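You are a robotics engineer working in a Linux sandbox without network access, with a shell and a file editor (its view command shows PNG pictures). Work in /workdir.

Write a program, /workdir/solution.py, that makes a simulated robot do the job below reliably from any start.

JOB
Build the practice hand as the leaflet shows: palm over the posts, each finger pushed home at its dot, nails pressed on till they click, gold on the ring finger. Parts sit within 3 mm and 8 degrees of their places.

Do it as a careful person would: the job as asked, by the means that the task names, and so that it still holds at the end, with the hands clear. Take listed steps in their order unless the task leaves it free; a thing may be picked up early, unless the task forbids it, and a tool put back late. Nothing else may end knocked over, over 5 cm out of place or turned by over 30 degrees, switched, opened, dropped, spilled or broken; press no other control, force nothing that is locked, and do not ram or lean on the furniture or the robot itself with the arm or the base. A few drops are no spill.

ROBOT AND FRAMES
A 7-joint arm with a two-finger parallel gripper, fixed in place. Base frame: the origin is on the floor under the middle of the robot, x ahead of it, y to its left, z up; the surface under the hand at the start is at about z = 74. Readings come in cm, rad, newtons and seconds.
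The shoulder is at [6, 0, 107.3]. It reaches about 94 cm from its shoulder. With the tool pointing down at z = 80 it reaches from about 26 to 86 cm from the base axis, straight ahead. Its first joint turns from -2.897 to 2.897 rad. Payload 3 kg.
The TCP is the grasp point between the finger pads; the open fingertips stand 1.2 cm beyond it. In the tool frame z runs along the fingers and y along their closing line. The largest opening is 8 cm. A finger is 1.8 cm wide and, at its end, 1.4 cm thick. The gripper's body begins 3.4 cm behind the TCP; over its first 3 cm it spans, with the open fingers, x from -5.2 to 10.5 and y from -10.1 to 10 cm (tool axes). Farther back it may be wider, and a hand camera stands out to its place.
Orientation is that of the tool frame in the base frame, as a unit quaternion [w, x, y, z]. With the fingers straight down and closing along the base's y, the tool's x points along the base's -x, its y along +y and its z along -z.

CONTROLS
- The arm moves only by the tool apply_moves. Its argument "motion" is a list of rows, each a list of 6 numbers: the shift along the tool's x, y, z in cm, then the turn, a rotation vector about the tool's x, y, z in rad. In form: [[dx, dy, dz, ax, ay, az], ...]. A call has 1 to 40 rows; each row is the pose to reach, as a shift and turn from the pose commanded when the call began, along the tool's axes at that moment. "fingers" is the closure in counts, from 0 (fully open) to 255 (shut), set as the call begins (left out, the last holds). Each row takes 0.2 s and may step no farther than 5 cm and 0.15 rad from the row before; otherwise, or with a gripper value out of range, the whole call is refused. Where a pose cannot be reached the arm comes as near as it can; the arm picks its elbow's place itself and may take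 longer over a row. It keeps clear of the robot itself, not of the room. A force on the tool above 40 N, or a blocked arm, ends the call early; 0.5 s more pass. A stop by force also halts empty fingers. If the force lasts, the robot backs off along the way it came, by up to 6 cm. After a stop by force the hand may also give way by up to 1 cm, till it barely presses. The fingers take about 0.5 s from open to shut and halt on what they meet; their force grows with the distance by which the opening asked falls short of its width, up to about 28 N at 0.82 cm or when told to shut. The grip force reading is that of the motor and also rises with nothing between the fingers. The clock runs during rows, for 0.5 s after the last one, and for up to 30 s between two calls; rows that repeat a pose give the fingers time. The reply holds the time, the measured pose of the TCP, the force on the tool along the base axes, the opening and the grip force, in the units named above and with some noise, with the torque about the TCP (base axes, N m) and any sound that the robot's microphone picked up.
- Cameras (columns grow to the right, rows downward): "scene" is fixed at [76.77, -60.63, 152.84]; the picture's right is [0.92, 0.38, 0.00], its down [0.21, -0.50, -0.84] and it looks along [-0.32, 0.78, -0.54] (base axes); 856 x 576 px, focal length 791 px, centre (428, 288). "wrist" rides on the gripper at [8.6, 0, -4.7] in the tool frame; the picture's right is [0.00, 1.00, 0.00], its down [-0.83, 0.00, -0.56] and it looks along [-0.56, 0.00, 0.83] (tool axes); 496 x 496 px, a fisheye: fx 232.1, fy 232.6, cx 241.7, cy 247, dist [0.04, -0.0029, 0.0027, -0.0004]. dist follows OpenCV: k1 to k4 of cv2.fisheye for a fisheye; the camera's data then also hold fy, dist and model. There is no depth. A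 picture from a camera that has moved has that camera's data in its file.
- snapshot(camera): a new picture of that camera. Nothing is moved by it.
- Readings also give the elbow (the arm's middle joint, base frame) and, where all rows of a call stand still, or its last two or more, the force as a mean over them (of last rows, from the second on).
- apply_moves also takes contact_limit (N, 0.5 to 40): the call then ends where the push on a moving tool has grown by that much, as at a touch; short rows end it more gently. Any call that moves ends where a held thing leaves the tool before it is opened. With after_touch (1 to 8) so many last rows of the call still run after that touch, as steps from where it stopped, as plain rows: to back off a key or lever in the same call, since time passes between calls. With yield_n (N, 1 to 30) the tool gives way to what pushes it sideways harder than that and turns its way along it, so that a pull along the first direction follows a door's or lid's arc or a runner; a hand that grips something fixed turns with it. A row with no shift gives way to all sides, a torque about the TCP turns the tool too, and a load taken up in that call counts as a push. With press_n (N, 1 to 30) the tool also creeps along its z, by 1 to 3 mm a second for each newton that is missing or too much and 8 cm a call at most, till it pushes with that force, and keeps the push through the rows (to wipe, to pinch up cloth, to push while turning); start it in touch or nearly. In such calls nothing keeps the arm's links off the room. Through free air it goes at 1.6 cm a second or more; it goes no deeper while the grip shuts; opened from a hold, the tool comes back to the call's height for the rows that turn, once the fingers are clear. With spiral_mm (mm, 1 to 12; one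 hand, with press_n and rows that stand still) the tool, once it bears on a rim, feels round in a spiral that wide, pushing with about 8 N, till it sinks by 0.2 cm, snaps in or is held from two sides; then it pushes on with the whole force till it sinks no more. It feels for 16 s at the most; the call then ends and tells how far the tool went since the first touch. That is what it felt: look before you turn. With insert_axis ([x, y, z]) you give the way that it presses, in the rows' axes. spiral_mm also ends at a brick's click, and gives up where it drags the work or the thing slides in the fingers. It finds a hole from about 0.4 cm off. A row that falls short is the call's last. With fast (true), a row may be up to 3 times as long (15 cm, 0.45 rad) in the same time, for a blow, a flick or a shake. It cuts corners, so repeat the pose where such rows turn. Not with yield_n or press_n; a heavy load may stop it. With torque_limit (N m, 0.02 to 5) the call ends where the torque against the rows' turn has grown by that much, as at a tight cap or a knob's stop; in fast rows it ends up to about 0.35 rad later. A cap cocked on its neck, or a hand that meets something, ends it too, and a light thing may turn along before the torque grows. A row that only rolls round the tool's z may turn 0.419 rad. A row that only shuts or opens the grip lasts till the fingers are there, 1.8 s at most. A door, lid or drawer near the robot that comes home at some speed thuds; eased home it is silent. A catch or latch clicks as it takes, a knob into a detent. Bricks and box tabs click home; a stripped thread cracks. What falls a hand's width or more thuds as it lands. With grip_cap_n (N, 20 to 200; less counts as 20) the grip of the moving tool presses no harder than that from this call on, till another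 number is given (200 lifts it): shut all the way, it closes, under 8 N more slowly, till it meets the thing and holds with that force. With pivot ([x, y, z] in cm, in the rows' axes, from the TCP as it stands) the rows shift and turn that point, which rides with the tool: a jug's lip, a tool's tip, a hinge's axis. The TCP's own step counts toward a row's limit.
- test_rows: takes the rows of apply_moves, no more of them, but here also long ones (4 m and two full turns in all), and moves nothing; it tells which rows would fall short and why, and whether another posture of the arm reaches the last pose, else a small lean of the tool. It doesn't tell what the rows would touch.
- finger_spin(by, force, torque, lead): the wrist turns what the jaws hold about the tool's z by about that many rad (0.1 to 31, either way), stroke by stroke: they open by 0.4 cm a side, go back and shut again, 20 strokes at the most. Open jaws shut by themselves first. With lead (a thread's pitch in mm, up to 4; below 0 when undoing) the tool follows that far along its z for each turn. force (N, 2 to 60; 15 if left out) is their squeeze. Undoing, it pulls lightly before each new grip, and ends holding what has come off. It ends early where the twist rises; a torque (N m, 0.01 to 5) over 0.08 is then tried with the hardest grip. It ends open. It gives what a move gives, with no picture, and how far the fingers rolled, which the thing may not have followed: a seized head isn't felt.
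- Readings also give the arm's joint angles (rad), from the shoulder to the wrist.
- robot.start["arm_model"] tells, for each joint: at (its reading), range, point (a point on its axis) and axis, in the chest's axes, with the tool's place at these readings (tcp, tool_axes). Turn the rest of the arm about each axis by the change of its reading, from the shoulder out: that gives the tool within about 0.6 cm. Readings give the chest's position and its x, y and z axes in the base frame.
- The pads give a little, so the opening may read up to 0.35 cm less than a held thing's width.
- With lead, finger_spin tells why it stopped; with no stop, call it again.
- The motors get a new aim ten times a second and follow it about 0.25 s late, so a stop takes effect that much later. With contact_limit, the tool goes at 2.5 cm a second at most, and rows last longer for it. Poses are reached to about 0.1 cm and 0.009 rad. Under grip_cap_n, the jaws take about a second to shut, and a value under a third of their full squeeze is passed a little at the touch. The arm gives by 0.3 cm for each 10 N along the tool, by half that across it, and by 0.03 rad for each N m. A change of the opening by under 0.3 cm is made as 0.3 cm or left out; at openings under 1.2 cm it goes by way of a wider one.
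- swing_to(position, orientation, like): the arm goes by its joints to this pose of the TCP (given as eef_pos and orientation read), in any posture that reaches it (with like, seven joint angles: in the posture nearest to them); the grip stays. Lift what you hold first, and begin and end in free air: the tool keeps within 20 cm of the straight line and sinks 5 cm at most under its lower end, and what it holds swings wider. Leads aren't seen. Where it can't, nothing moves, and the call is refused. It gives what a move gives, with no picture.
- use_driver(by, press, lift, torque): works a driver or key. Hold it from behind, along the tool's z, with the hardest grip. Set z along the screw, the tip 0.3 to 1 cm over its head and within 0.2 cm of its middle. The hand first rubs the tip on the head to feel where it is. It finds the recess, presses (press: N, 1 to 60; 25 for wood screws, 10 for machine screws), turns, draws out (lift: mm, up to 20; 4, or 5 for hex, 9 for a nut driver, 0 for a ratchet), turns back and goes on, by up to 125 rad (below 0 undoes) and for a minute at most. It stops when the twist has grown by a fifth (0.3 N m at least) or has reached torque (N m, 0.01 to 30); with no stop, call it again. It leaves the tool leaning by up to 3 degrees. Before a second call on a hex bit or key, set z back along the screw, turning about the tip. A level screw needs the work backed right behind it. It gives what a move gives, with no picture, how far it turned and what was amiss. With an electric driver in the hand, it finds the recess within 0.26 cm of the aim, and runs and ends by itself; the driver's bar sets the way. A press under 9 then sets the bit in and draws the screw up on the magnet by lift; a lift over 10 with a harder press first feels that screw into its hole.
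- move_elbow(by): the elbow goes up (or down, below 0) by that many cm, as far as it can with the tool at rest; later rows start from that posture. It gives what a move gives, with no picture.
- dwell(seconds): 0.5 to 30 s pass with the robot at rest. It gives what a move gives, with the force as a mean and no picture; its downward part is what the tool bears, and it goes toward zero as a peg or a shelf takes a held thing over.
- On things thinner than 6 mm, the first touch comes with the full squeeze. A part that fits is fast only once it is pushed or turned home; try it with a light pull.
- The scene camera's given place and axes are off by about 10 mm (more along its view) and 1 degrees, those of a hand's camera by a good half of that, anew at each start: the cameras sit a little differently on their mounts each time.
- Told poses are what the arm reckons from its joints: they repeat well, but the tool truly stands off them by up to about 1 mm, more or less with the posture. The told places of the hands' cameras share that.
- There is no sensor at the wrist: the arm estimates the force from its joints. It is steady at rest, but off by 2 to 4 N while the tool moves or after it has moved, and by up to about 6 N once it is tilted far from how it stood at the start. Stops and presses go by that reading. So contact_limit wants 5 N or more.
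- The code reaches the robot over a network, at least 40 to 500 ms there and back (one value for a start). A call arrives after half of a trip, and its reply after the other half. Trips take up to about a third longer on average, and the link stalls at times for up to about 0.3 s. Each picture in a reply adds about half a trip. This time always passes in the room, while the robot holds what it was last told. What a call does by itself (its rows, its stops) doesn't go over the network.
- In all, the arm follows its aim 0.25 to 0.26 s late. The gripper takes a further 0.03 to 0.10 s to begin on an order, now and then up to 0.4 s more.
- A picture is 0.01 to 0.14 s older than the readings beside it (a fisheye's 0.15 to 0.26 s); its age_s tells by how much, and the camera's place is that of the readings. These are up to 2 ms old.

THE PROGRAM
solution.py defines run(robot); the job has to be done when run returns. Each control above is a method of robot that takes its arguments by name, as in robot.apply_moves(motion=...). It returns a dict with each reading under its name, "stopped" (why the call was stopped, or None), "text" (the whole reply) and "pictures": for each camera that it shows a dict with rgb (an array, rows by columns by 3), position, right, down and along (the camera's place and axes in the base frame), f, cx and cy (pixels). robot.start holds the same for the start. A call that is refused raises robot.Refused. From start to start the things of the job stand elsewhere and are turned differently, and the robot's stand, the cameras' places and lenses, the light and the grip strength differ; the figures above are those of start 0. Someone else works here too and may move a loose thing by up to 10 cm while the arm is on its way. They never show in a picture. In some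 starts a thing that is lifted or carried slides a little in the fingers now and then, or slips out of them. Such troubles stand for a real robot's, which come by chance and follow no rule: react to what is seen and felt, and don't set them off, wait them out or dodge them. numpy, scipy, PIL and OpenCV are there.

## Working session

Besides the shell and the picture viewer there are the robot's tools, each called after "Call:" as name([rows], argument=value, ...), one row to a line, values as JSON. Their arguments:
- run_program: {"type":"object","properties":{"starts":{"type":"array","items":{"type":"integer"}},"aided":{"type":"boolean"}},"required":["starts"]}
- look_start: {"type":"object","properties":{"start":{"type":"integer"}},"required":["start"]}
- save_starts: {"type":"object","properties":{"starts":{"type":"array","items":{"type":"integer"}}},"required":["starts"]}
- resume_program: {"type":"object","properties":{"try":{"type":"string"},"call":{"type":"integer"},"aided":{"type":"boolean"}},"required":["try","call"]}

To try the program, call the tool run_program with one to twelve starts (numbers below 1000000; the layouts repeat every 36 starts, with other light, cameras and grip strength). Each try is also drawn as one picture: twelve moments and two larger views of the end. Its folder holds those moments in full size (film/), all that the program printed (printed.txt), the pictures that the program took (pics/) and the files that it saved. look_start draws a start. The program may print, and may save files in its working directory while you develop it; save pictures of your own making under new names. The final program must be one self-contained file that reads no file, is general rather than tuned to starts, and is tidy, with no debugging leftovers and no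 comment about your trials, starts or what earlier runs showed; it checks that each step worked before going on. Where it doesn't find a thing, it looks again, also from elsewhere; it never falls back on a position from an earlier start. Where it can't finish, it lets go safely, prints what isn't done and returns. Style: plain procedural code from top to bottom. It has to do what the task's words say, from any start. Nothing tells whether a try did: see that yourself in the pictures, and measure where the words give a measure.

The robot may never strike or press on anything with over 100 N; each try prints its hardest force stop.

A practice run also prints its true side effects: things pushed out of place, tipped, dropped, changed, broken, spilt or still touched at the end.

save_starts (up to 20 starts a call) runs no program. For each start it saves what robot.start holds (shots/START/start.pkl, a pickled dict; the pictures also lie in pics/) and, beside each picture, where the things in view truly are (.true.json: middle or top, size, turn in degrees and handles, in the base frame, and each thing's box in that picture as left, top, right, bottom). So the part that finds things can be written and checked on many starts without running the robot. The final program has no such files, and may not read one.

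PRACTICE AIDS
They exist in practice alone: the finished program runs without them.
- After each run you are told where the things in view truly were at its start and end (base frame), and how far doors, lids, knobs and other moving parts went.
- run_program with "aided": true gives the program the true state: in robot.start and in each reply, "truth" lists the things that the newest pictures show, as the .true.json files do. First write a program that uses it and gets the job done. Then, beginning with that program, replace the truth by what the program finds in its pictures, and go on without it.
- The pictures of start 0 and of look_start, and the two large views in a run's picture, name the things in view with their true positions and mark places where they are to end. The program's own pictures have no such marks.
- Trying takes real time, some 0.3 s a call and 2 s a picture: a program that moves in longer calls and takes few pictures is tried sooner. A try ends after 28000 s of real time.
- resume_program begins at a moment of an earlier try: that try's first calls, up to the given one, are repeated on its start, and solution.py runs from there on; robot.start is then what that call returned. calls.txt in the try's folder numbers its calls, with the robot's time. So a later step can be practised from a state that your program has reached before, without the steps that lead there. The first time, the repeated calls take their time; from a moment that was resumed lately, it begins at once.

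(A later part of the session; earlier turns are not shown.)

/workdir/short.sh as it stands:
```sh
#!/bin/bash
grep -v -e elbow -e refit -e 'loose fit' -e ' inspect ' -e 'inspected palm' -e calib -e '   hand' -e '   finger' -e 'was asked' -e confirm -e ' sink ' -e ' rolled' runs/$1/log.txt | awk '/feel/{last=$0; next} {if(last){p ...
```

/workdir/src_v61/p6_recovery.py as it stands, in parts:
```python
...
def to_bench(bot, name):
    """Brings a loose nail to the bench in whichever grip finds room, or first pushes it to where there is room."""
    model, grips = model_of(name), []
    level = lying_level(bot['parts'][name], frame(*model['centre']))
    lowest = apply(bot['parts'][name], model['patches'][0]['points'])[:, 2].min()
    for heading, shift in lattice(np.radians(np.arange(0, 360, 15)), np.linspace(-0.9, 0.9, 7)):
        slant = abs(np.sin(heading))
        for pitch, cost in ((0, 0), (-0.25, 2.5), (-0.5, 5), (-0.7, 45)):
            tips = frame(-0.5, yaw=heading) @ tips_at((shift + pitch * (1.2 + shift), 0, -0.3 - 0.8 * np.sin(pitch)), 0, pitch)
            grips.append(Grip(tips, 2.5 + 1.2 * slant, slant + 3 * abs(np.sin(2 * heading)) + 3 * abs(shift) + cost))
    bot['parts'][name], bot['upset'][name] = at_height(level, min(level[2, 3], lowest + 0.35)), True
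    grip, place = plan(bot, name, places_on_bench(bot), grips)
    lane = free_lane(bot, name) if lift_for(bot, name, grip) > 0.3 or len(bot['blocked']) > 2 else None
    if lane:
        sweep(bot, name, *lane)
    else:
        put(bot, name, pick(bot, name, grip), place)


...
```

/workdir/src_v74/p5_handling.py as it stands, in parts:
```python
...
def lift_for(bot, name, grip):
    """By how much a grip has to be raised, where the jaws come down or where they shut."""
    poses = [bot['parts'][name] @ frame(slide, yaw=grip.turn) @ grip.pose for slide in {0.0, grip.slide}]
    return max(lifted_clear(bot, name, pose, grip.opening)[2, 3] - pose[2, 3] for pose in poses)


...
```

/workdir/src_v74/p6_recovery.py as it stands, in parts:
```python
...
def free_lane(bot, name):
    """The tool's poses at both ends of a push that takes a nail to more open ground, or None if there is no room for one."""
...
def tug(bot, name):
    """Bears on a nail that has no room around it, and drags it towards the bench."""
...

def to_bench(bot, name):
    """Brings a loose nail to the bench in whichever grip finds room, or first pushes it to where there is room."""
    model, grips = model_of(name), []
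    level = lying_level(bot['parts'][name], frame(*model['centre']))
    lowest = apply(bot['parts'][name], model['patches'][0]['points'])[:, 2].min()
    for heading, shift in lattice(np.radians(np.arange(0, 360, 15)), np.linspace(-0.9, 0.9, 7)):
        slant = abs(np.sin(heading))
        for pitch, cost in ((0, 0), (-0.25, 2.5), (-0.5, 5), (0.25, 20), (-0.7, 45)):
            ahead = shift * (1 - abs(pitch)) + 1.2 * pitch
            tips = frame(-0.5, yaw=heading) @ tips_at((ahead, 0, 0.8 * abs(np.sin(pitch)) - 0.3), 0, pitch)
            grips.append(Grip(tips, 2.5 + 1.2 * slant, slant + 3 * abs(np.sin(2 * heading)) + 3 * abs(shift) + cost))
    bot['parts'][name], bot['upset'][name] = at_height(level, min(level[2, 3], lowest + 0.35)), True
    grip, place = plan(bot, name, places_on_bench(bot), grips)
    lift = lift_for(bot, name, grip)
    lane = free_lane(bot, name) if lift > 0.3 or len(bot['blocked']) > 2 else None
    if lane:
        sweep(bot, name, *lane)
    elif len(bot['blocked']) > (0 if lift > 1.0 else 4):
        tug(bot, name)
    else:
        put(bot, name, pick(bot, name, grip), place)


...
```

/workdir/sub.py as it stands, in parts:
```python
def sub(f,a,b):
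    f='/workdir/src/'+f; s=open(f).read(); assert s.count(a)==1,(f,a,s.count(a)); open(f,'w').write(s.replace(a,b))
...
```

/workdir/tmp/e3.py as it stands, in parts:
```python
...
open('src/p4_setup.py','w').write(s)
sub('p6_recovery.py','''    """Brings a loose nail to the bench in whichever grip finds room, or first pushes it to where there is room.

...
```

```bash
cd /workdir; ./short.sh 075_start138 tug | grep -v -e pinch -e trail -e "pin shows" | grep -v "^TRUE" | cut -c1-100 | head -60
```

```text
===== tug 1 708.7
   inspected red nail 1  (70.72 1.39 74.50 | 0.0 lean -0.2 -14.0) err (-0.08 -0.01 0.40 | -1.0 lean 
! at (11.11 -13.60 -0.80 | -2.9 lean -0.2 -14.0)
   plan red nail 1 cost 66.4 own 0.0 turn 0 slide 0.0 (-0.50 0.00 0.90 | -0.0) [True, False, False, 
   gripped red nail 1 0.0 (-0.00 0.02 -1.36 | 0.1 lean 0.1 0.1)
Trying again: the jaws did not get the red nail 1
   inspected red nail 1  (70.71 1.40 74.50 | 3.4 lean 15.6 -13.9) err (-0.09 -0.01 0.40 | 2.4 lean 1
! at (11.10 -13.60 -0.80 | 0.4 lean 15.6 -13.9)
   plan red nail 1 cost 74.8 own 2.7 turn 0 slide 0.0 (-1.40 0.00 0.90 | -0.0) [True, False, False, 
   plan red nail 1 cost 3.7 own 1.6 turn 0 slide 0.0 (-0.19 -1.55 1.60 | 15.0) [True]
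      feel [ 0.12 -0.04  1.26] [ 1.2 -0.9  6. ] [0. 0.]
   rubbed [0.5, 0.3, -1.5] None
   inspected red nail 1  (70.35 1.53 74.50 | 10.6 lean 22.3 -13.5) err (-0.44 0.12 0.30 | 8.6 lean 2
! at (10.75 -13.45 -0.80 | 7.7 lean 22.3 -13.5)
   plan red nail 1 cost 67.7 own 0.0 turn 0 slide 0.0 (-0.50 0.00 0.90 | -0.0) [True, False, False, 
   gripped red nail 1 0.0 (0.03 -0.02 -1.36 | -0.1 lean -0.1 0.2)
Trying again: the jaws did not get the red nail 1
   inspected red nail 1  (70.37 1.52 74.50 | 10.6 lean 22.3 -13.6) err (-0.43 0.12 0.30 | 8.6 lean 2
! at (10.76 -13.46 -0.80 | 7.6 lean 22.3 -13.6)
   plan red nail 1 cost 75.3 own 2.7 turn 0 slide 0.0 (0.40 0.00 0.90 | -0.0) [True, False, False, F
   plan red nail 1 cost 3.7 own 1.6 turn 0 slide 0.0 (-1.01 -1.55 1.60 | -15.0) [True]
      feel [ 0.06 -0.05  0.97] [-0.5 -1.3  4.2] [0. 0.]
   rubbed [1.0, -0.7, -0.9] None
   inspected red nail 1  (70.36 1.52 74.50 | 10.4 lean 22.4 -13.3) err (-0.43 0.12 0.30 | 8.4 lean 2
! at (10.76 -13.46 -0.80 | 7.5 lean 22.4 -13.3)
   plan red nail 1 cost 67.5 own 0.0 turn 0 slide 0.0 (-0.50 0.00 0.90 | -0.0) [True, False, False, 
   gripped red nail 1 0.0 (-0.03 0.01 -1.36 | 0.1 lean 0.2 -0.4)
Trying again: the jaws did not get the red nail 1
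   inspected red nail 1  (70.36 1.51 74.50 | 10.8 lean 22.3 -13.5) err (-0.44 0.11 0.30 | 8.8 lean 2
! at (10.76 -13.47 -0.80 | 7.9 lean 22.3 -13.5)
   plan red nail 1 cost 75.3 own 2.7 turn 0 slide 0.0 (-1.40 0.00 0.90 | -0.0) [True, False, False, 
   plan red nail 1 cost 3.6 own 1.6 turn 0 slide 0.0 (-1.01 -1.55 1.60 | -15.0) [True]
      feel [-0.   -0.04  0.94] [-1.2 -0.6  5.5] [0. 0.]
   rubbed [0.3, -0.2, -1.1] None
   inspected red nail 1  (70.33 1.46 74.50 | 10.0 lean 22.4 -13.4) err (-0.08 -0.13 0.60 | 0.0 lean 
! at (10.73 -13.51 -0.80 | 7.1 lean 22.4 -13.4)
   plan red nail 1 cost 67.5 own 0.0 turn 0 slide 0.0 (-0.50 0.00 0.90 | -0.0) [True, False, False, 
   gripped red nail 1 0.0 (-0.00 -0.00 -1.35 | -0.2 lean -0.1 -0.0)
Trying again: the jaws did not get the red nail 1
   inspected red nail 1  (70.36 1.47 74.50 | 10.1 lean 22.3 -13.5) err (-0.05 -0.13 0.60 | 0.1 lean 
! at (10.76 -13.51 -0.80 | 7.1 lean 22.3 -13.5)
   plan red nail 1 cost 75.2 own 2.7 turn 0 slide 0.0 (0.40 0.00 0.90 | -0.0) [True, False, False, F
   plan red nail 1 cost 3.7 own 1.6 turn 0 slide 0.0 (-1.01 -1.55 1.60 | -15.0) [True]
      feel [0.02 0.02 1.01] [-0.5  0.   4.4] [0. 0.]
   rubbed [0.2, 0.1, -0.3] None
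Stopped the jaws did not get the red nail 1
calls 117 pics 25 sim 993.2 real 219
```

```bash
cd /workdir && cat > tmp/e8.py <<'EOF'
from sub import *
s=open('src/p6_recovery.py').read()
a=s.index('def tug'); b=s.index('def to_bench')
open('src/p6_recovery.py','w').write(s[:a]+s[b:])
sub('p6_recovery.py','''    lift = lift_for(bot, name, grip)
    lane = free_lane(bot, name) if lift > 0.3 or''','''    lane = free_lane(bot, name) if lift_for(bot, name, grip) > 0.3 or''')
sub('p6_recovery.py','''    elif len(bot['blocked']) > (0 if lift > 1.0 else 4):
        tug(bot, name)
''','')
EOF
PYTHONPATH=. python3 tmp/e8.py; ./build.sh
```

```text
(no output)
```

Call:
run_program(starts=[144,145,146,147,148,149,150,151,152,153,154,155], aided=true)

```text
start 144: the program ran to its end; ended at 1204 s after 590 calls; force stops 0; side effects: none; picture: runs/076_start144/film.png
truly, at the start (base frame, cm): practice stand middle [35.7, 43.9, 76.2], turned -52.0 degrees; practice palm middle [51.4, 21.8, 75.9], turned 162.0 degrees; practice ring finger middle [11.5, 71.2, 75.4], turned -40.0 degrees; practice thumb middle [14.9, 68.1, 75.4], turned -47.0 degrees; practice middle finger middle [17.9, 65.3, 75.4], turned -43.0 degrees; practice little finger middle [21.0, 62.5, 75.4], turned -38.0 degrees; practice index finger middle [24.4, 59.4, 75.4], turned -45.0 degrees; practice nail middle [56.8, 10.0, 76.0], turned -32.0 degrees; practice nail middle [58.7, 13.1, 76.0], turned -32.0 degrees; practice nail middle [60.6, 16.1, 76.0], turned -32.0 degrees; practice nail middle [62.6, 19.2, 76.0], turned -32.0 degrees; practice nail middle [64.5, 22.2, 76.0], turned -32.0 degrees; palm board middle [54.8, 20.4, 75.0], turned -32.0 degrees
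truly, at the end (base frame, cm): practice stand middle [35.8, 43.9, 76.2], turned -52.0 degrees; practice palm middle [38.4, 45.9, 76.7], turned -52.0 degrees; practice ring finger middle [28.8, 42.3, 76.1], turned -60.0 degrees; practice thumb middle [39.6, 38.8, 76.1], turned 6.0 degrees; practice middle finger middle [30.3, 39.2, 76.1], turned -44.0 degrees; practice little finger middle [28.7, 45.6, 76.1], turned -75.0 degrees; practice index finger middle [33.3, 37.8, 76.1], turned -29.0 degrees; practice nail middle [39.8, 36.5, 76.6], turned 6.0 degrees; practice nail middle [31.7, 35.0, 76.6], turned -31.0 degrees; practice nail middle [27.6, 36.5, 76.6], turned -46.0 degrees; practice nail middle [25.8, 40.5, 76.6], turned -62.0 degrees; practice nail middle [26.1, 44.9, 76.6], turned -75.0 degrees; practice hand leaflet middle [53.3, 67.6, 87.3], turned -37.0 degrees; finger board middle [17.9, 65.3, 74.3], turned -43.0 degrees; palm board middle [54.8, 20.4, 75.0], turned -32.0 degrees
The hand is built.
calls 590 pics 146 sim 1203.5 real 1088

start 145: the program ran to its end; ended at 1067 s after 619 calls; force stops 0; side effects: none; picture: runs/076_start145/film.png
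truly, at the start (base frame, cm): practice stand middle [53.2, 45.1, 76.2], turned -53.0 degrees; practice palm middle [75.7, 27.7, 75.9], turned -48.0 degrees; practice ring finger middle [24.9, 69.7, 75.4], turned -31.0 degrees; practice thumb middle [28.7, 67.1, 75.4], turned -38.0 degrees; practice middle finger middle [32.2, 64.8, 75.4], turned -34.0 degrees; practice little finger middle [35.6, 62.5, 75.4], turned -29.0 degrees; practice index finger middle [41.7, 61.6, 75.4], turned -16.0 degrees; practice nail middle [76.6, 15.2, 76.0], turned -48.0 degrees; practice nail middle [79.3, 17.6, 76.0], turned -48.0 degrees; practice nail middle [81.9, 20.0, 76.0], turned -48.0 degrees; practice nail middle [84.6, 22.4, 76.0], turned -48.0 degrees; practice nail middle [87.3, 24.8, 76.0], turned -48.0 degrees
truly, at the end (base frame, cm): practice stand middle [53.3, 45.1, 76.2], turned -53.0 degrees; practice palm middle [56.0, 47.1, 76.7], turned -54.0 degrees; practice ring finger middle [46.2, 43.6, 76.1], turned -62.0 degrees; practice thumb middle [57.0, 40.0, 76.1], turned 6.0 degrees; practice middle finger middle [47.7, 40.6, 76.1], turned -46.0 degrees; practice little finger middle [46.3, 47.0, 76.1], turned -76.0 degrees; practice index finger middle [50.6, 39.1, 76.1], turned -32.0 degrees; practice nail middle [57.2, 37.6, 76.6], turned 3.0 degrees; practice nail middle [48.9, 36.3, 76.6], turned -32.0 degrees; practice nail middle [45.0, 38.0, 76.6], turned -48.0 degrees; practice nail middle [43.2, 42.0, 76.6], turned -61.0 degrees; practice nail middle [43.7, 46.4, 76.6], turned -74.0 degrees; practice hand leaflet middle [67.3, 71.7, 87.3], turned -49.0 degrees; finger board middle [32.2, 64.8, 74.3], turned -34.0 degrees; palm board middle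 [77.5, 25.7, 75.0], turned -48.0 degrees
The hand is built.
calls 619 pics 159 sim 1066.8 real 991

start 146: the program ran to its end; ended at 1114 s after 603 calls; force stops 0; side effects: none; picture: runs/076_start146/film.png
truly, at the start (base frame, cm): practice stand middle [76.2, -0.7, 76.2], turned -92.0 degrees; practice palm middle [80.4, -26.1, 75.9], turned -106.0 degrees; practice ring finger middle [76.4, 36.6, 75.4], turned -89.0 degrees; practice thumb middle [76.3, 32.1, 75.4], turned -96.0 degrees; practice middle finger middle [76.2, 27.9, 75.4], turned -92.0 degrees; practice little finger middle [76.1, 23.8, 75.4], turned -87.0 degrees; practice index finger middle [73.9, 19.9, 75.4], turned -98.0 degrees; practice nail middle [70.2, -33.5, 76.0], turned -106.0 degrees; practice nail middle [73.6, -34.5, 76.0], turned -106.0 degrees; practice nail middle [77.1, -35.5, 76.0], turned -106.0 degrees; practice nail middle [80.6, -36.5, 76.0], turned -106.0 degrees; practice nail middle [84.0, -37.5, 76.0], turned -106.0 degrees
truly, at the end (base frame, cm): practice stand middle [76.1, -0.7, 76.2], turned -92.0 degrees; practice palm middle [79.5, -0.8, 76.7], turned -92.0 degrees; practice ring finger middle [69.7, 2.5, 76.1], turned -100.0 degrees; practice thumb middle [75.8, -7.1, 76.1], turned -33.0 degrees; practice middle finger middle [68.9, -0.8, 76.1], turned -84.0 degrees; practice little finger middle [71.8, 5.2, 76.1], turned -115.0 degrees; practice index finger middle [70.2, -3.8, 76.1], turned -69.0 degrees; practice nail middle [74.5, -9.1, 76.6], turned -36.0 degrees; practice nail middle [67.2, -5.0, 76.6], turned -70.0 degrees; practice nail middle [65.1, -1.2, 76.6], turned -85.0 degrees; practice nail middle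 [66.3, 3.1, 76.6], turned -100.0 degrees; practice nail middle [69.4, 6.3, 76.6], turned -114.0 degrees; practice hand leaflet middle [105.3, -1.0, 87.3], turned -90.0 degrees; palm board middle [79.6, -28.7, 75.0], turned -106.0 degrees; finger board middle [76.2, 27.9, 74.3], turned -92.0 degrees
The hand is built.
calls 603 pics 152 sim 1113.8 real 1014

start 147: the program ran to its end; ended at 1512 s after 742 calls; force stops 0; side effects: none; picture: runs/076_start147/film.png
truly, at the start (base frame, cm): practice stand middle [51.3, 44.2, 76.2], turned -45.0 degrees; practice palm middle [66.5, 25.2, 75.9], turned -176.0 degrees; practice ring finger middle [27.5, 73.7, 75.4], turned -44.0 degrees; practice thumb middle [30.7, 70.4, 75.4], turned -51.0 degrees; practice middle finger middle [33.6, 67.3, 75.4], turned -47.0 degrees; practice little finger middle [36.4, 64.3, 75.4], turned -42.0 degrees; practice index finger middle [39.4, 58.8, 75.4], turned 27.0 degrees; practice nail middle [68.4, 11.7, 76.0], turned -52.0 degrees; practice nail middle [71.2, 13.9, 76.0], turned -52.0 degrees; practice nail middle [74.0, 16.1, 76.0], turned -52.0 degrees; practice nail middle [76.8, 18.3, 76.0], turned -52.0 degrees; practice nail middle [79.7, 20.6, 76.0], turned -52.0 degrees; finger board middle [33.5, 67.3, 74.3], turned -47.0 degrees
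truly, at the end (base frame, cm): practice stand middle [51.3, 44.2, 76.2], turned -45.0 degrees; practice palm middle [53.7, 46.6, 76.7], turned -45.0 degrees; practice ring finger middle [44.6, 41.6, 76.1], turned -52.0 degrees; practice thumb middle [55.8, 39.7, 76.1], turned 14.0 degrees; practice middle finger middle [46.5, 38.8, 76.1], turned -38.0 degrees; practice little finger middle [44.1, 45.0, 76.1], turned -69.0 degrees; practice index finger middle [49.6, 37.8, 76.1], turned -21.0 degrees; practice nail middle [56.3, 37.4, 76.6], turned 13.0 degrees; practice nail middle [48.4, 34.8, 76.6], turned -22.0 degrees; practice nail middle [44.2, 35.8, 76.6], turned -36.0 degrees; practice nail middle [41.9, 39.5, 76.6], turned -50.0 degrees; practice nail middle [41.6, 44.1, 76.6], turned -69.0 degrees; practice hand leaflet middle [66.8, 68.6, 87.3], turned -50.0 degrees; finger board middle [33.5, 67.3, 74.3], turned -47.0 degrees; palm board middle [70.0, 22.2, 75.0], turned -52.0 degrees
The hand is built.
calls 742 pics 192 sim 1511.5 real 1300

start 148: the program ran to its end; ended at 1203 s after 569 calls; force stops 0; side effects: none; picture: runs/076_start148/film.png
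truly, at the start (base frame, cm): practice stand middle [38.7, 37.1, 76.2], turned -45.0 degrees; practice palm middle [55.7, 17.6, 75.9], turned -31.0 degrees; practice ring finger middle [10.3, 62.6, 75.4], turned -32.0 degrees; practice thumb middle [14.1, 60.0, 75.4], turned -39.0 degrees; practice middle finger middle [17.5, 57.6, 75.4], turned -35.0 degrees; practice little finger middle [20.9, 55.3, 75.4], turned -30.0 degrees; practice index finger middle [26.9, 52.5, 75.4], turned 58.0 degrees; practice nail middle [60.1, 5.8, 76.0], turned -31.0 degrees; practice nail middle [62.0, 8.9, 76.0], turned -31.0 degrees; practice nail middle [63.9, 11.9, 76.0], turned -31.0 degrees; practice nail middle [65.8, 15.0, 76.0], turned -31.0 degrees; practice nail middle [67.7, 18.1, 76.0], turned -31.0 degrees; palm board middle [58.0, 16.2, 75.0], turned -31.0 degrees
truly, at the end (base frame, cm): practice stand middle [38.7, 37.1, 76.2], turned -45.0 degrees; practice palm middle [41.1, 39.5, 76.7], turned -44.0 degrees; practice ring finger middle [32.1, 34.5, 76.1], turned -53.0 degrees; practice thumb middle [43.2, 32.6, 76.1], turned 14.0 degrees; practice middle finger middle [34.0, 31.8, 76.1], turned -37.0 degrees; practice little finger middle [31.5, 37.9, 76.1], turned -68.0 degrees; practice index finger middle [37.0, 30.7, 76.1], turned -23.0 degrees; practice nail middle [43.8, 30.3, 76.6], turned 14.0 degrees; practice nail middle [35.8, 27.7, 76.6], turned -21.0 degrees; practice nail middle [31.7, 28.7, 76.6], turned -38.0 degrees; practice nail middle [29.3, 32.4, 76.6], turned -53.0 degrees; practice nail middle [29.0, 36.9, 76.6], turned -69.0 degrees; practice hand leaflet middle [58.2, 56.5, 87.3], turned -45.0 degrees; finger board middle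 [17.5, 57.6, 74.3], turned -35.0 degrees; palm board middle [58.0, 16.2, 75.0], turned -32.0 degrees
The hand is built.
calls 569 pics 143 sim 1202.1 real 1055

start 149: the program ran to its end; ended at 1232 s after 638 calls; force stops 0; side effects: none; picture: runs/076_start149/film.png
truly, at the start (base frame, cm): practice stand middle [43.7, 58.3, 76.2], turned -47.0 degrees; practice palm middle [62.8, 40.8, 75.9], turned -67.0 degrees; practice ring finger middle [15.0, 81.2, 75.4], turned -44.0 degrees; practice thumb middle [18.1, 77.8, 75.4], turned -51.0 degrees; practice middle finger middle [20.9, 74.7, 75.4], turned -47.0 degrees; practice little finger middle [23.7, 71.7, 75.4], turned -42.0 degrees; practice index finger middle [26.8, 68.3, 75.4], turned -49.0 degrees; practice nail middle [59.5, 28.6, 76.0], turned -67.0 degrees; practice nail middle [62.8, 30.0, 76.0], turned -67.0 degrees; practice nail middle [66.2, 31.4, 76.0], turned -67.0 degrees; practice nail middle [69.5, 32.8, 76.0], turned -67.0 degrees; practice nail middle [72.8, 34.2, 76.0], turned -67.0 degrees; finger board middle [20.9, 74.7, 74.3], turned -47.0 degrees
truly, at the end (base frame, cm): practice stand middle [43.7, 58.3, 76.2], turned -47.0 degrees; practice palm middle [46.2, 60.6, 76.7], turned -48.0 degrees; practice ring finger middle [36.9, 56.1, 76.1], turned -55.0 degrees; practice thumb middle [48.0, 53.6, 76.1], turned 11.0 degrees; practice middle finger middle [38.6, 53.3, 76.1], turned -40.0 degrees; practice little finger middle [36.5, 59.5, 76.1], turned -70.0 degrees; practice index finger middle [41.8, 52.0, 76.1], turned -23.0 degrees; practice nail middle [48.4, 51.2, 76.6], turned 8.0 degrees; practice nail middle [40.5, 49.0,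 76.6], turned -25.0 degrees; practice nail middle [36.2, 50.4, 76.6], turned -40.0 degrees; practice nail middle [34.0, 54.1, 76.6], turned -57.0 degrees; practice nail middle [34.0, 58.6, 76.6], turned -72.0 degrees; practice hand leaflet middle [66.1, 75.5, 87.3], turned -40.0 degrees; finger board middle [20.9, 74.7, 74.3], turned -47.0 degrees; palm board middle [63.8, 38.4, 75.0], turned -67.0 degrees
The hand is built.
calls 638 pics 160 sim 1231.6 real 1105

start 150: the program ran to its end; ended at 1153 s after 690 calls; force stops 0; side effects: none; picture: runs/076_start150/film.png
truly, at the start (base frame, cm): practice stand middle [38.9, 39.7, 76.2], turned -40.0 degrees; practice palm middle [59.8, 23.6, 75.9], turned -40.0 degrees; practice ring finger middle [15.4, 67.9, 75.4], turned -42.0 degrees; practice thumb middle [18.6, 64.7, 75.4], turned -49.0 degrees; practice middle finger middle [21.6, 61.7, 75.4], turned -45.0 degrees; practice little finger middle [24.5, 58.8, 75.4], turned -40.0 degrees; practice index finger middle [27.8, 55.6, 75.4], turned -47.0 degrees; practice nail middle [62.4, 11.3, 76.0], turned -40.0 degrees; practice nail middle [64.7, 14.0, 76.0], turned -40.0 degrees; practice nail middle [67.1, 16.8, 76.0], turned -40.0 degrees; practice nail middle [69.4, 19.5, 76.0], turned -40.0 degrees; practice nail middle [71.7, 22.3, 76.0], turned -40.0 degrees; finger board middle [21.6, 61.7, 74.3], turned -45.0 degrees
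truly, at the end (base frame, cm): practice stand middle [38.9, 39.8, 76.2], turned -40.0 degrees; practice palm middle [41.1, 42.3, 76.7], turned -40.0 degrees; practice ring finger middle [32.6, 36.6, 76.1], turned -47.0 degrees; practice thumb middle [43.8, 35.7, 76.1], turned 20.0 degrees; practice middle finger middle [34.6, 34.0, 76.1], turned -33.0 degrees; practice little finger middle [31.7, 40.0, 76.1], turned -63.0 degrees; practice index finger middle [37.8, 33.2, 76.1], turned -17.0 degrees; practice nail middle [44.6, 33.5, 76.6], turned 19.0 degrees; practice nail middle [36.9, 30.2, 76.6], turned -17.0 degrees; practice nail middle [32.6, 30.8, 76.6], turned -33.0 degrees; practice nail middle [30.0, 34.3, 76.6], turned -49.0 degrees; practice nail middle [29.3, 38.8, 76.6], turned -67.0 degrees; practice hand leaflet middle [58.0, 63.3, 87.3], turned -57.0 degrees; finger board middle [21.6, 61.7, 74.3], turned -45.0 degrees; palm board middle [61.9, 21.9, 75.0], turned -40.0 degrees
The hand is built.
calls 690 pics 186 sim 1152.5 real 1071

start 151: the program ran to its end; ended at 1287 s after 642 calls; force stops 0; side effects: none; picture: runs/076_start151/film.png
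truly, at the start (base frame, cm): practice stand middle [45.5, 43.7, 76.2], turned -43.0 degrees; practice palm middle [64.4, 27.3, 75.9], turned -47.0 degrees; practice ring finger middle [23.9, 75.8, 75.4], turned -49.0 degrees; practice thumb middle [26.8, 72.2, 75.4], turned -56.0 degrees; practice middle finger middle [29.3, 68.9, 75.4], turned -52.0 degrees; practice little finger middle [31.8, 65.6, 75.4], turned -47.0 degrees; practice index finger middle [34.7, 62.0, 75.4], turned -54.0 degrees; practice nail middle [65.5, 14.8, 76.0], turned -47.0 degrees; practice nail middle [68.1, 17.2, 76.0], turned -47.0 degrees; practice nail middle [70.8, 19.7, 76.0], turned -47.0 degrees; practice nail middle [73.4, 22.1, 76.0], turned -47.0 degrees; practice nail middle [76.1, 24.6, 76.0], turned -47.0 degrees; finger board middle [29.3, 68.9, 74.3], turned -52.0 degrees; practice hand leaflet middle [62.2, 70.9, 87.3], turned -51.0 degrees
truly, at the end (base frame, cm): practice stand middle [45.6, 43.8, 76.2], turned -43.0 degrees; practice palm middle [47.9, 46.3, 76.7], turned -43.0 degrees; practice ring finger middle [39.1, 41.1, 76.1], turned -51.0 degrees; practice thumb middle [50.3, 39.4, 76.1], turned 17.0 degrees; practice middle finger middle [41.0, 38.3, 76.1], turned -35.0 degrees; practice little finger middle [38.4, 44.5, 76.1], turned -66.0 degrees; practice index finger middle [44.2, 37.3, 76.1], turned -20.0 degrees; practice nail middle [51.0, 37.2, 76.6], turned 15.0 degrees; practice nail middle [43.0, 34.3, 76.6], turned -21.0 degrees; practice nail middle [38.8, 35.2, 76.6], turned -35.0 degrees; practice nail middle [36.4, 38.9, 76.6], turned -51.0 degrees; practice nail middle [36.0, 43.4, 76.6], turned -67.0 degrees; practice hand leaflet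 middle [62.2, 70.9, 87.3], turned -51.0 degrees; palm board middle [66.2, 25.4, 75.0], turned -47.0 degrees; finger board middle [29.3, 68.9, 74.3], turned -52.0 degrees
The hand is built.
calls 642 pics 146 sim 1286.7 real 1181

start 152: the program ran to its end; ended at 1274 s after 631 calls; force stops 0; side effects: none; picture: runs/076_start152/film.png
truly, at the start (base frame, cm): practice stand middle [40.8, 45.5, 76.2], turned -45.0 degrees; practice palm middle [60.6, 29.7, 75.9], turned -44.0 degrees; practice ring finger middle [11.8, 73.6, 75.4], turned -12.0 degrees; practice thumb middle [16.2, 72.4, 75.4], turned -19.0 degrees; practice middle finger middle [20.3, 71.3, 75.4], turned -15.0 degrees; practice little finger middle [24.2, 70.2, 75.4], turned -10.0 degrees; practice index finger middle [35.0, 62.4, 74.8], turned 127.0 degrees; practice nail middle [62.2, 17.3, 76.0], turned -44.0 degrees; practice nail middle [64.8, 19.8, 76.0], turned -44.0 degrees; practice nail middle [67.3, 22.4, 76.0], turned -44.0 degrees; practice nail middle [69.8, 25.0, 76.0], turned -44.0 degrees; practice nail middle [72.3, 27.5, 76.0], turned -44.0 degrees; finger board middle [20.2, 71.3, 74.3], turned -15.0 degrees
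truly, at the end (base frame, cm): practice stand middle [40.9, 45.6, 76.2], turned -45.0 degrees; practice palm middle [43.3, 47.9, 76.7], turned -45.0 degrees; practice ring finger middle [34.3, 43.0, 76.1], turned -52.0 degrees; practice thumb middle [45.5, 41.0, 76.1], turned 15.0 degrees; practice middle finger middle [36.2, 40.3, 76.1], turned -37.0 degrees; practice little finger middle [33.7, 46.4, 76.1], turned -67.0 degrees; practice index finger middle [39.2, 39.1, 76.1], turned -22.0 degrees; practice nail middle [46.1, 38.7, 76.6], turned 13.0 degrees; practice nail middle [38.0, 36.1, 76.6], turned -23.0 degrees; practice nail middle [33.8, 37.2, 76.6], turned -39.0 degrees; practice nail middle [31.5, 40.9, 76.6], turned -53.0 degrees; practice nail middle [31.3, 45.4, 76.6], turned -68.0 degrees; practice hand leaflet middle [61.6, 65.0, 87.3], turned -39.0 degrees; palm board middle [62.5, 27.9, 75.0], turned -45.0 degrees; finger board middle [20.2, 71.3, 74.3], turned -15.0 degrees
The hand is built.
calls 631 pics 162 sim 1273.6 real 1119

start 153: the program ran to its end; ended at 1103 s after 628 calls; force stops 0; side effects: none; picture: runs/076_start153/film.png
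truly, at the start (base frame, cm): practice stand middle [56.5, 46.8, 76.2], turned -43.0 degrees; practice palm middle [73.0, 28.5, 75.9], turned -45.0 degrees; practice ring finger middle [26.8, 71.2, 75.4], turned -39.0 degrees; practice thumb middle [30.3, 68.2, 75.4], turned -46.0 degrees; practice middle finger middle [33.4, 65.4, 75.4], turned -42.0 degrees; practice little finger middle [36.5, 62.7, 75.4], turned -37.0 degrees; practice index finger middle [39.9, 59.6, 75.4], turned -44.0 degrees; practice nail middle [74.6, 16.0, 76.0], turned -45.0 degrees; practice nail middle [77.1, 18.5, 76.0], turned -45.0 degrees; practice nail middle [79.7, 21.1, 76.0], turned -45.0 degrees; practice nail middle [82.2, 23.6, 76.0], turned -45.0 degrees; practice nail middle [84.8, 26.1, 76.0], turned -45.0 degrees
truly, at the end (base frame, cm): practice stand middle [56.5, 46.9, 76.2], turned -43.0 degrees; practice palm middle [58.8, 49.3, 76.7], turned -43.0 degrees; practice ring finger middle [50.0, 44.1, 76.1], turned -50.0 degrees; practice thumb middle [61.2, 42.4, 76.1], turned 16.0 degrees; practice middle finger middle [51.9, 41.3, 76.1], turned -35.0 degrees; practice little finger middle [49.2, 47.4, 76.1], turned -64.0 degrees; practice index finger middle [55.1, 40.4, 76.1], turned -20.0 degrees; practice nail middle [61.8, 40.1, 76.6], turned 14.0 degrees; practice nail middle [53.9, 37.3, 76.6], turned -21.0 degrees; practice nail middle [49.7, 38.2, 76.6], turned -37.0 degrees; practice nail middle [47.3, 41.9, 76.6], turned -49.0 degrees; practice nail middle [46.8, 46.2, 76.6], turned -67.0 degrees; practice hand leaflet middle [69.5, 72.3, 87.3], turned -49.0 degrees; palm board middle [75.0, 26.5, 75.0], turned -45.0 degrees; finger board middle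 [33.4, 65.4, 74.3], turned -42.0 degrees
The hand is built.
calls 628 pics 158 sim 1103.0 real 1015

start 154: the program ran to its end; ended at 967 s after 560 calls; force stops 0; side effects: none; picture: runs/076_start154/film.png
truly, at the start (base frame, cm): practice stand middle [40.3, 43.1, 76.2], turned -46.0 degrees; practice palm middle [57.4, 27.7, 75.9], turned -43.0 degrees; practice ring finger middle [14.6, 73.5, 75.4], turned -43.0 degrees; practice thumb middle [17.8, 70.2, 75.4], turned -50.0 degrees; practice middle finger middle [20.7, 67.2, 75.4], turned -46.0 degrees; practice little finger middle [23.6, 64.3, 75.4], turned -41.0 degrees; practice index finger middle [26.8, 61.0, 75.4], turned -48.0 degrees; practice nail middle [59.4, 15.2, 76.0], turned -43.0 degrees; practice nail middle [61.9, 17.9, 76.0], turned -43.0 degrees; practice nail middle [64.3, 20.5, 76.0], turned -43.0 degrees; practice nail middle [66.8, 23.1, 76.0], turned -43.0 degrees; practice nail middle [69.2, 25.8, 76.0], turned -43.0 degrees; finger board middle [20.7, 67.2, 74.3], turned -46.0 degrees
truly, at the end (base frame, cm): practice stand middle [40.4, 43.2, 76.2], turned -46.0 degrees; practice palm middle [42.8, 45.5, 76.7], turned -46.0 degrees; practice ring finger middle [33.7, 40.8, 76.1], turned -52.0 degrees; practice thumb middle [44.8, 38.5, 76.1], turned 13.0 degrees; practice middle finger middle [35.5, 37.9, 76.1], turned -38.0 degrees; practice little finger middle [33.2, 44.2, 76.1], turned -68.0 degrees; practice index finger middle [38.6, 36.8, 76.1], turned -23.0 degrees; practice nail middle [45.4, 36.2, 76.6], turned 13.0 degrees; practice nail middle [37.4, 33.9, 76.6], turned -23.0 degrees; practice nail middle [33.2, 34.9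, 76.6], turned -38.0 degrees; practice nail middle [30.9, 38.7, 76.6], turned -54.0 degrees; practice nail middle [30.7, 43.2, 76.6], turned -69.0 degrees; practice hand leaflet middle [59.5, 66.9, 87.3], turned -53.0 degrees; palm board middle [59.3, 25.9, 75.0], turned -43.0 degrees; finger board middle [20.7, 67.2, 74.3], turned -46.0 degrees
The hand is built.
calls 560 pics 140 sim 966.4 real 908

start 155: the program ran to its end; ended at 1091 s after 663 calls; force stops 0; side effects: none; picture: runs/076_start155/film.png
truly, at the start (base frame, cm): practice stand middle [44.2, 51.3, 76.2], turned -45.0 degrees; practice palm middle [62.0, 35.1, 75.9], turned 148.0 degrees; practice ring finger middle [21.5, 82.2, 75.4], turned -44.0 degrees; practice thumb middle [24.7, 78.9, 75.4], turned -51.0 degrees; practice middle finger middle [27.5, 75.8, 75.4], turned -47.0 degrees; practice little finger middle [30.3, 72.8, 75.4], turned -42.0 degrees; practice index finger middle [34.8, 66.0, 75.3], turned -21.0 degrees; practice nail middle [62.6, 21.4, 76.0], turned -52.0 degrees; practice nail middle [65.4, 23.6, 76.0], turned -52.0 degrees; practice nail middle [68.3, 25.8, 76.0], turned -52.0 degrees; practice nail middle [71.1, 28.0, 76.0], turned -52.0 degrees; practice nail middle [74.0, 30.1, 76.0], turned -52.0 degrees
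truly, at the end (base frame, cm): practice stand middle [39.7, 46.4, 76.2], turned -44.0 degrees; practice palm middle [42.2, 48.7, 76.7], turned -45.0 degrees; practice ring finger middle [33.2, 43.8, 76.1], turned -52.0 degrees; practice thumb middle [44.3, 41.8, 76.1], turned 14.0 degrees; practice middle finger middle [35.0, 41.0, 76.1], turned -37.0 degrees; practice little finger middle [32.6, 47.2, 76.1], turned -67.0 degrees; practice index finger middle [38.1, 39.9, 76.1], turned -22.0 degrees; practice nail middle [44.9, 39.5, 76.6], turned 11.0 degrees; practice nail middle [36.9, 36.9, 76.6], turned -22.0 degrees; practice nail middle [32.7, 37.9, 76.6], turned -38.0 degrees; practice nail middle [30.4, 41.6, 76.6], turned -53.0 degrees; practice nail middle [30.1, 46.1, 76.6], turned -68.0 degrees; practice hand leaflet middle [58.4, 72.5, 87.3], turned -45.0 degrees; palm board middle [64.3, 31.8, 75.0], turned -53.0 degrees; finger board middle [27.5, 75.8, 74.3], turned -47.0 degrees
The hand is built.
calls 663 pics 157 sim 1090.5 real 1042
```

```bash
cd /workdir && ls && ls runs | tail -15 && wc -l src/*.py && cat build.sh
```

```text
brief.sh
build.sh
dv.py
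pics
runs
short.sh
shots
show.py
showc.py
showe.py
showl.py
solution.py
src
src_v13
src_v15
src_v28
src_v36
src_v42
src_v45
src_v51
src_v59
src_v61
src_v67
src_v69
src_v74
start0
sub.py
t1.py
t10.py
t11.py
t12.py
t13.py
t14.py
t15.py
t16.py
t17.py
t18.py
t19.py
t2.py
t20.py
t21.py
t22.py
t23.py
t24.py
t25.py
t26.py
t27.py
t28.py
t29.py
t3.py
t30.py
t31.py
t32.py
t33.py
t34.py
t35.py
t36.py
t37.py
t38.py
t4.py
t5.py
t6.py
t7.py
t8.py
t9.py
tmp
tools.py
vis.py
073_start139
074_start138
075_start138
076_start144
076_start145
076_start146
076_start147
076_start148
076_start149
076_start150
076_start151
076_start152
076_start153
076_start154
076_start155
    77 src/dev.py
    43 src/dev_base.py
    15 src/exp10.py
    35 src/exp11.py
    36 src/exp12.py
    20 src/exp13.py
    28 src/exp14.py
     3 src/exp15.py
    12 src/exp16.py
     5 src/exp17.py
    19 src/exp18.py
     4 src/exp19.py
    23 src/exp2.py
     4 src/exp20.py
     5 src/exp21.py
    38 src/exp22.py
    24 src/exp23.py
    18 src/exp24.py
    22 src/exp25.py
    17 src/exp26.py
    14 src/exp27.py
    17 src/exp28.py
     4 src/exp29.py
    33 src/exp3.py
    19 src/exp30.py
    11 src/exp31.py
    23 src/exp32.py
    11 src/exp33.py
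    10 src/exp34.py
    20 src/exp35.py
    10 src/exp36.py
    22 src/exp4.py
    33 src/exp5.py
    37 src/exp6.py
    15 src/exp7.py
    36 src/exp8.py
    24 src/exp9.py
   144 src/p1_head.py
   177 src/p2_motion.py
   407 src/p3_vision.py
   338 src/p4_setup.py
   222 src/p5_handling.py
   198 src/p6_recovery.py
   361 src/p7_steps.py
  2634 total
#!/bin/bash
cd /workdir
if [ "$1" = final ]; then cat src/p[0-9]*.py | grep -v '#D$' > solution.py; else cat src/p[0-9]*.py src/dev.py "$@" > solution.py; fi
python3 -c "import solution"
```

```bash
cd /workdir && for d in runs/076*; do echo $d; ls $d | head -20 | tr '\n' ' '; echo; grep -h TRUE $d/*.txt | tail -2 | cut -c1-600; done
```

```text
runs/076_start144
calls.txt film film.png log.txt pics printed.txt solution.py state_115.pkl state_134.pkl state_153.pkl state_170.pkl state_187.pkl state_204.pkl state_221.pkl state_238.pkl state_257.pkl state_26.pkl state_313.pkl state_367.pkl state_436.pkl 
TRUE index (0.02 0.12 0.00 | 0.5) nail (0.04 0.11 0.10 | -1.5)
TRUE thumb (-0.04 0.17 0.00 | -1.5) nail (0.04 0.26 0.10 | -1.5)
runs/076_start145
calls.txt film film.png log.txt pics printed.txt solution.py state_116.pkl state_135.pkl state_157.pkl state_175.pkl state_192.pkl state_209.pkl state_226.pkl state_243.pkl state_260.pkl state_279.pkl state_349.pkl state_405.pkl state_462.pkl 
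TRUE index (0.02 0.23 0.00 | -1.5) nail (-0.01 0.25 0.10 | -1.5)
TRUE thumb (0.03 0.18 0.00 | -0.5) nail (0.01 0.21 0.10 | -3.5)
runs/076_start146
calls.txt film film.png log.txt pics printed.txt solution.py state_111.pkl state_130.pkl state_149.pkl state_168.pkl state_185.pkl state_202.pkl state_219.pkl state_236.pkl state_253.pkl state_272.pkl state_329.pkl state_385.pkl state_44.pkl 
TRUE index (-0.05 0.11 0.00 | 0.5) nail (-0.04 0.03 0.10 | -0.5)
TRUE thumb (-0.04 0.09 0.00 | -0.5) nail (-0.04 0.07 0.10 | -3.5)
runs/076_start147
calls.txt film film.png log.txt pics printed.txt solution.py state_112.pkl state_131.pkl state_150.pkl state_167.pkl state_184.pkl state_201.pkl state_218.pkl state_235.pkl state_254.pkl state_26.pkl state_313.pkl state_458.pkl state_515.pkl 
TRUE index (-0.00 0.07 0.00 | 1.5) nail (0.01 0.03 0.10 | 0.5)
TRUE thumb (0.03 0.04 0.00 | -0.5) nail (0.07 0.12 0.10 | -1.5)
runs/076_start148
calls.txt film film.png log.txt pics printed.txt solution.py state_111.pkl state_130.pkl state_149.pkl state_166.pkl state_183.pkl state_200.pkl state_217.pkl state_234.pkl state_253.pkl state_26.pkl state_312.pkl state_379.pkl state_433.pkl 
TRUE index (-0.00 0.07 0.00 | -0.5) nail (0.01 0.04 0.10 | 1.5)
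TRUE thumb (0.03 0.04 0.00 | -0.5) nail (0.04 0.03 0.10 | -0.5)
runs/076_start149
calls.txt film film.png log.txt pics printed.txt solution.py state_118.pkl state_150.pkl state_169.pkl state_186.pkl state_203.pkl state_220.pkl state_237.pkl state_254.pkl state_273.pkl state_32.pkl state_334.pkl state_392.pkl state_451.pkl 
TRUE index (0.04 0.06 0.00 | 1.5) nail (0.01 -0.01 0.10 | -0.5)
TRUE thumb (-0.00 0.09 0.00 | -1.5) nail (-0.05 0.18 0.10 | -4.5)
runs/076_start150
calls.txt film film.png log.txt pics printed.txt solution.py state_112.pkl state_131.pkl state_150.pkl state_167.pkl state_184.pkl state_201.pkl state_218.pkl state_235.pkl state_26.pkl state_269.pkl state_325.pkl state_379.pkl state_435.pkl 
TRUE index (-0.06 0.01 0.00 | 0.5) nail (0.04 -0.03 0.10 | 0.5)
TRUE thumb (0.02 0.02 0.00 | 0.5) nail (0.06 -0.00 0.10 | -0.5)
runs/076_start151
calls.txt film film.png log.txt pics printed.txt solution.py state_113.pkl state_132.pkl state_167.pkl state_184.pkl state_201.pkl state_218.pkl state_235.pkl state_252.pkl state_26.pkl state_271.pkl state_330.pkl state_389.pkl state_445.pkl 
TRUE index (-0.02 -0.02 0.00 | 0.5) nail (-0.01 0.05 0.10 | -0.5)
TRUE thumb (-0.04 0.02 0.00 | 0.5) nail (0.04 -0.04 0.10 | -1.5)
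runs/076_start152
calls.txt film film.png log.txt pics printed.txt solution.py state_151.pkl state_169.pkl state_187.pkl state_206.pkl state_223.pkl state_240.pkl state_257.pkl state_274.pkl state_291.pkl state_310.pkl state_368.pkl state_421.pkl state_48.pkl 
TRUE index (-0.09 0.03 0.00 | 0.5) nail (-0.08 -0.02 0.10 | -0.5)
TRUE thumb (-0.09 -0.03 0.00 | 0.5) nail (-0.08 -0.05 0.10 | -1.5)
runs/076_start153
calls.txt film film.png log.txt pics printed.txt solution.py state_112.pkl state_130.pkl state_148.pkl state_167.pkl state_184.pkl state_201.pkl state_218.pkl state_235.pkl state_252.pkl state_271.pkl state_331.pkl state_403.pkl state_44.pkl 
TRUE index (-0.02 -0.02 0.00 | 0.5) nail (-0.10 0.01 0.10 | -0.5)
TRUE thumb (-0.13 0.05 0.00 | -0.5) nail (-0.12 0.10 0.10 | -2.5)
runs/076_start154
calls.txt film film.png log.txt pics printed.txt solution.py state_111.pkl state_130.pkl state_148.pkl state_165.pkl state_182.pkl state_199.pkl state_216.pkl state_233.pkl state_252.pkl state_26.pkl state_309.pkl state_366.pkl state_422.pkl 
TRUE index (-0.03 0.04 0.00 | 0.5) nail (0.08 -0.01 0.10 | 0.5)
TRUE thumb (-0.08 0.09 0.00 | -0.5) nail (-0.07 0.04 0.10 | -0.5)
runs/076_start155
calls.txt film film.png log.txt pics printed.txt solution.py state_106.pkl state_125.pkl state_162.pkl state_181.pkl state_198.pkl state_215.pkl state_232.pkl state_249.pkl state_26.pkl state_266.pkl state_285.pkl state_368.pkl state_426.pkl 
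TRUE index (-0.07 0.05 0.00 | -0.5) nail (-0.06 0.06 0.10 | -0.5)
TRUE thumb (-0.15 0.07 0.00 | -1.5) nail (-0.14 0.06 0.10 | -4.5)
```

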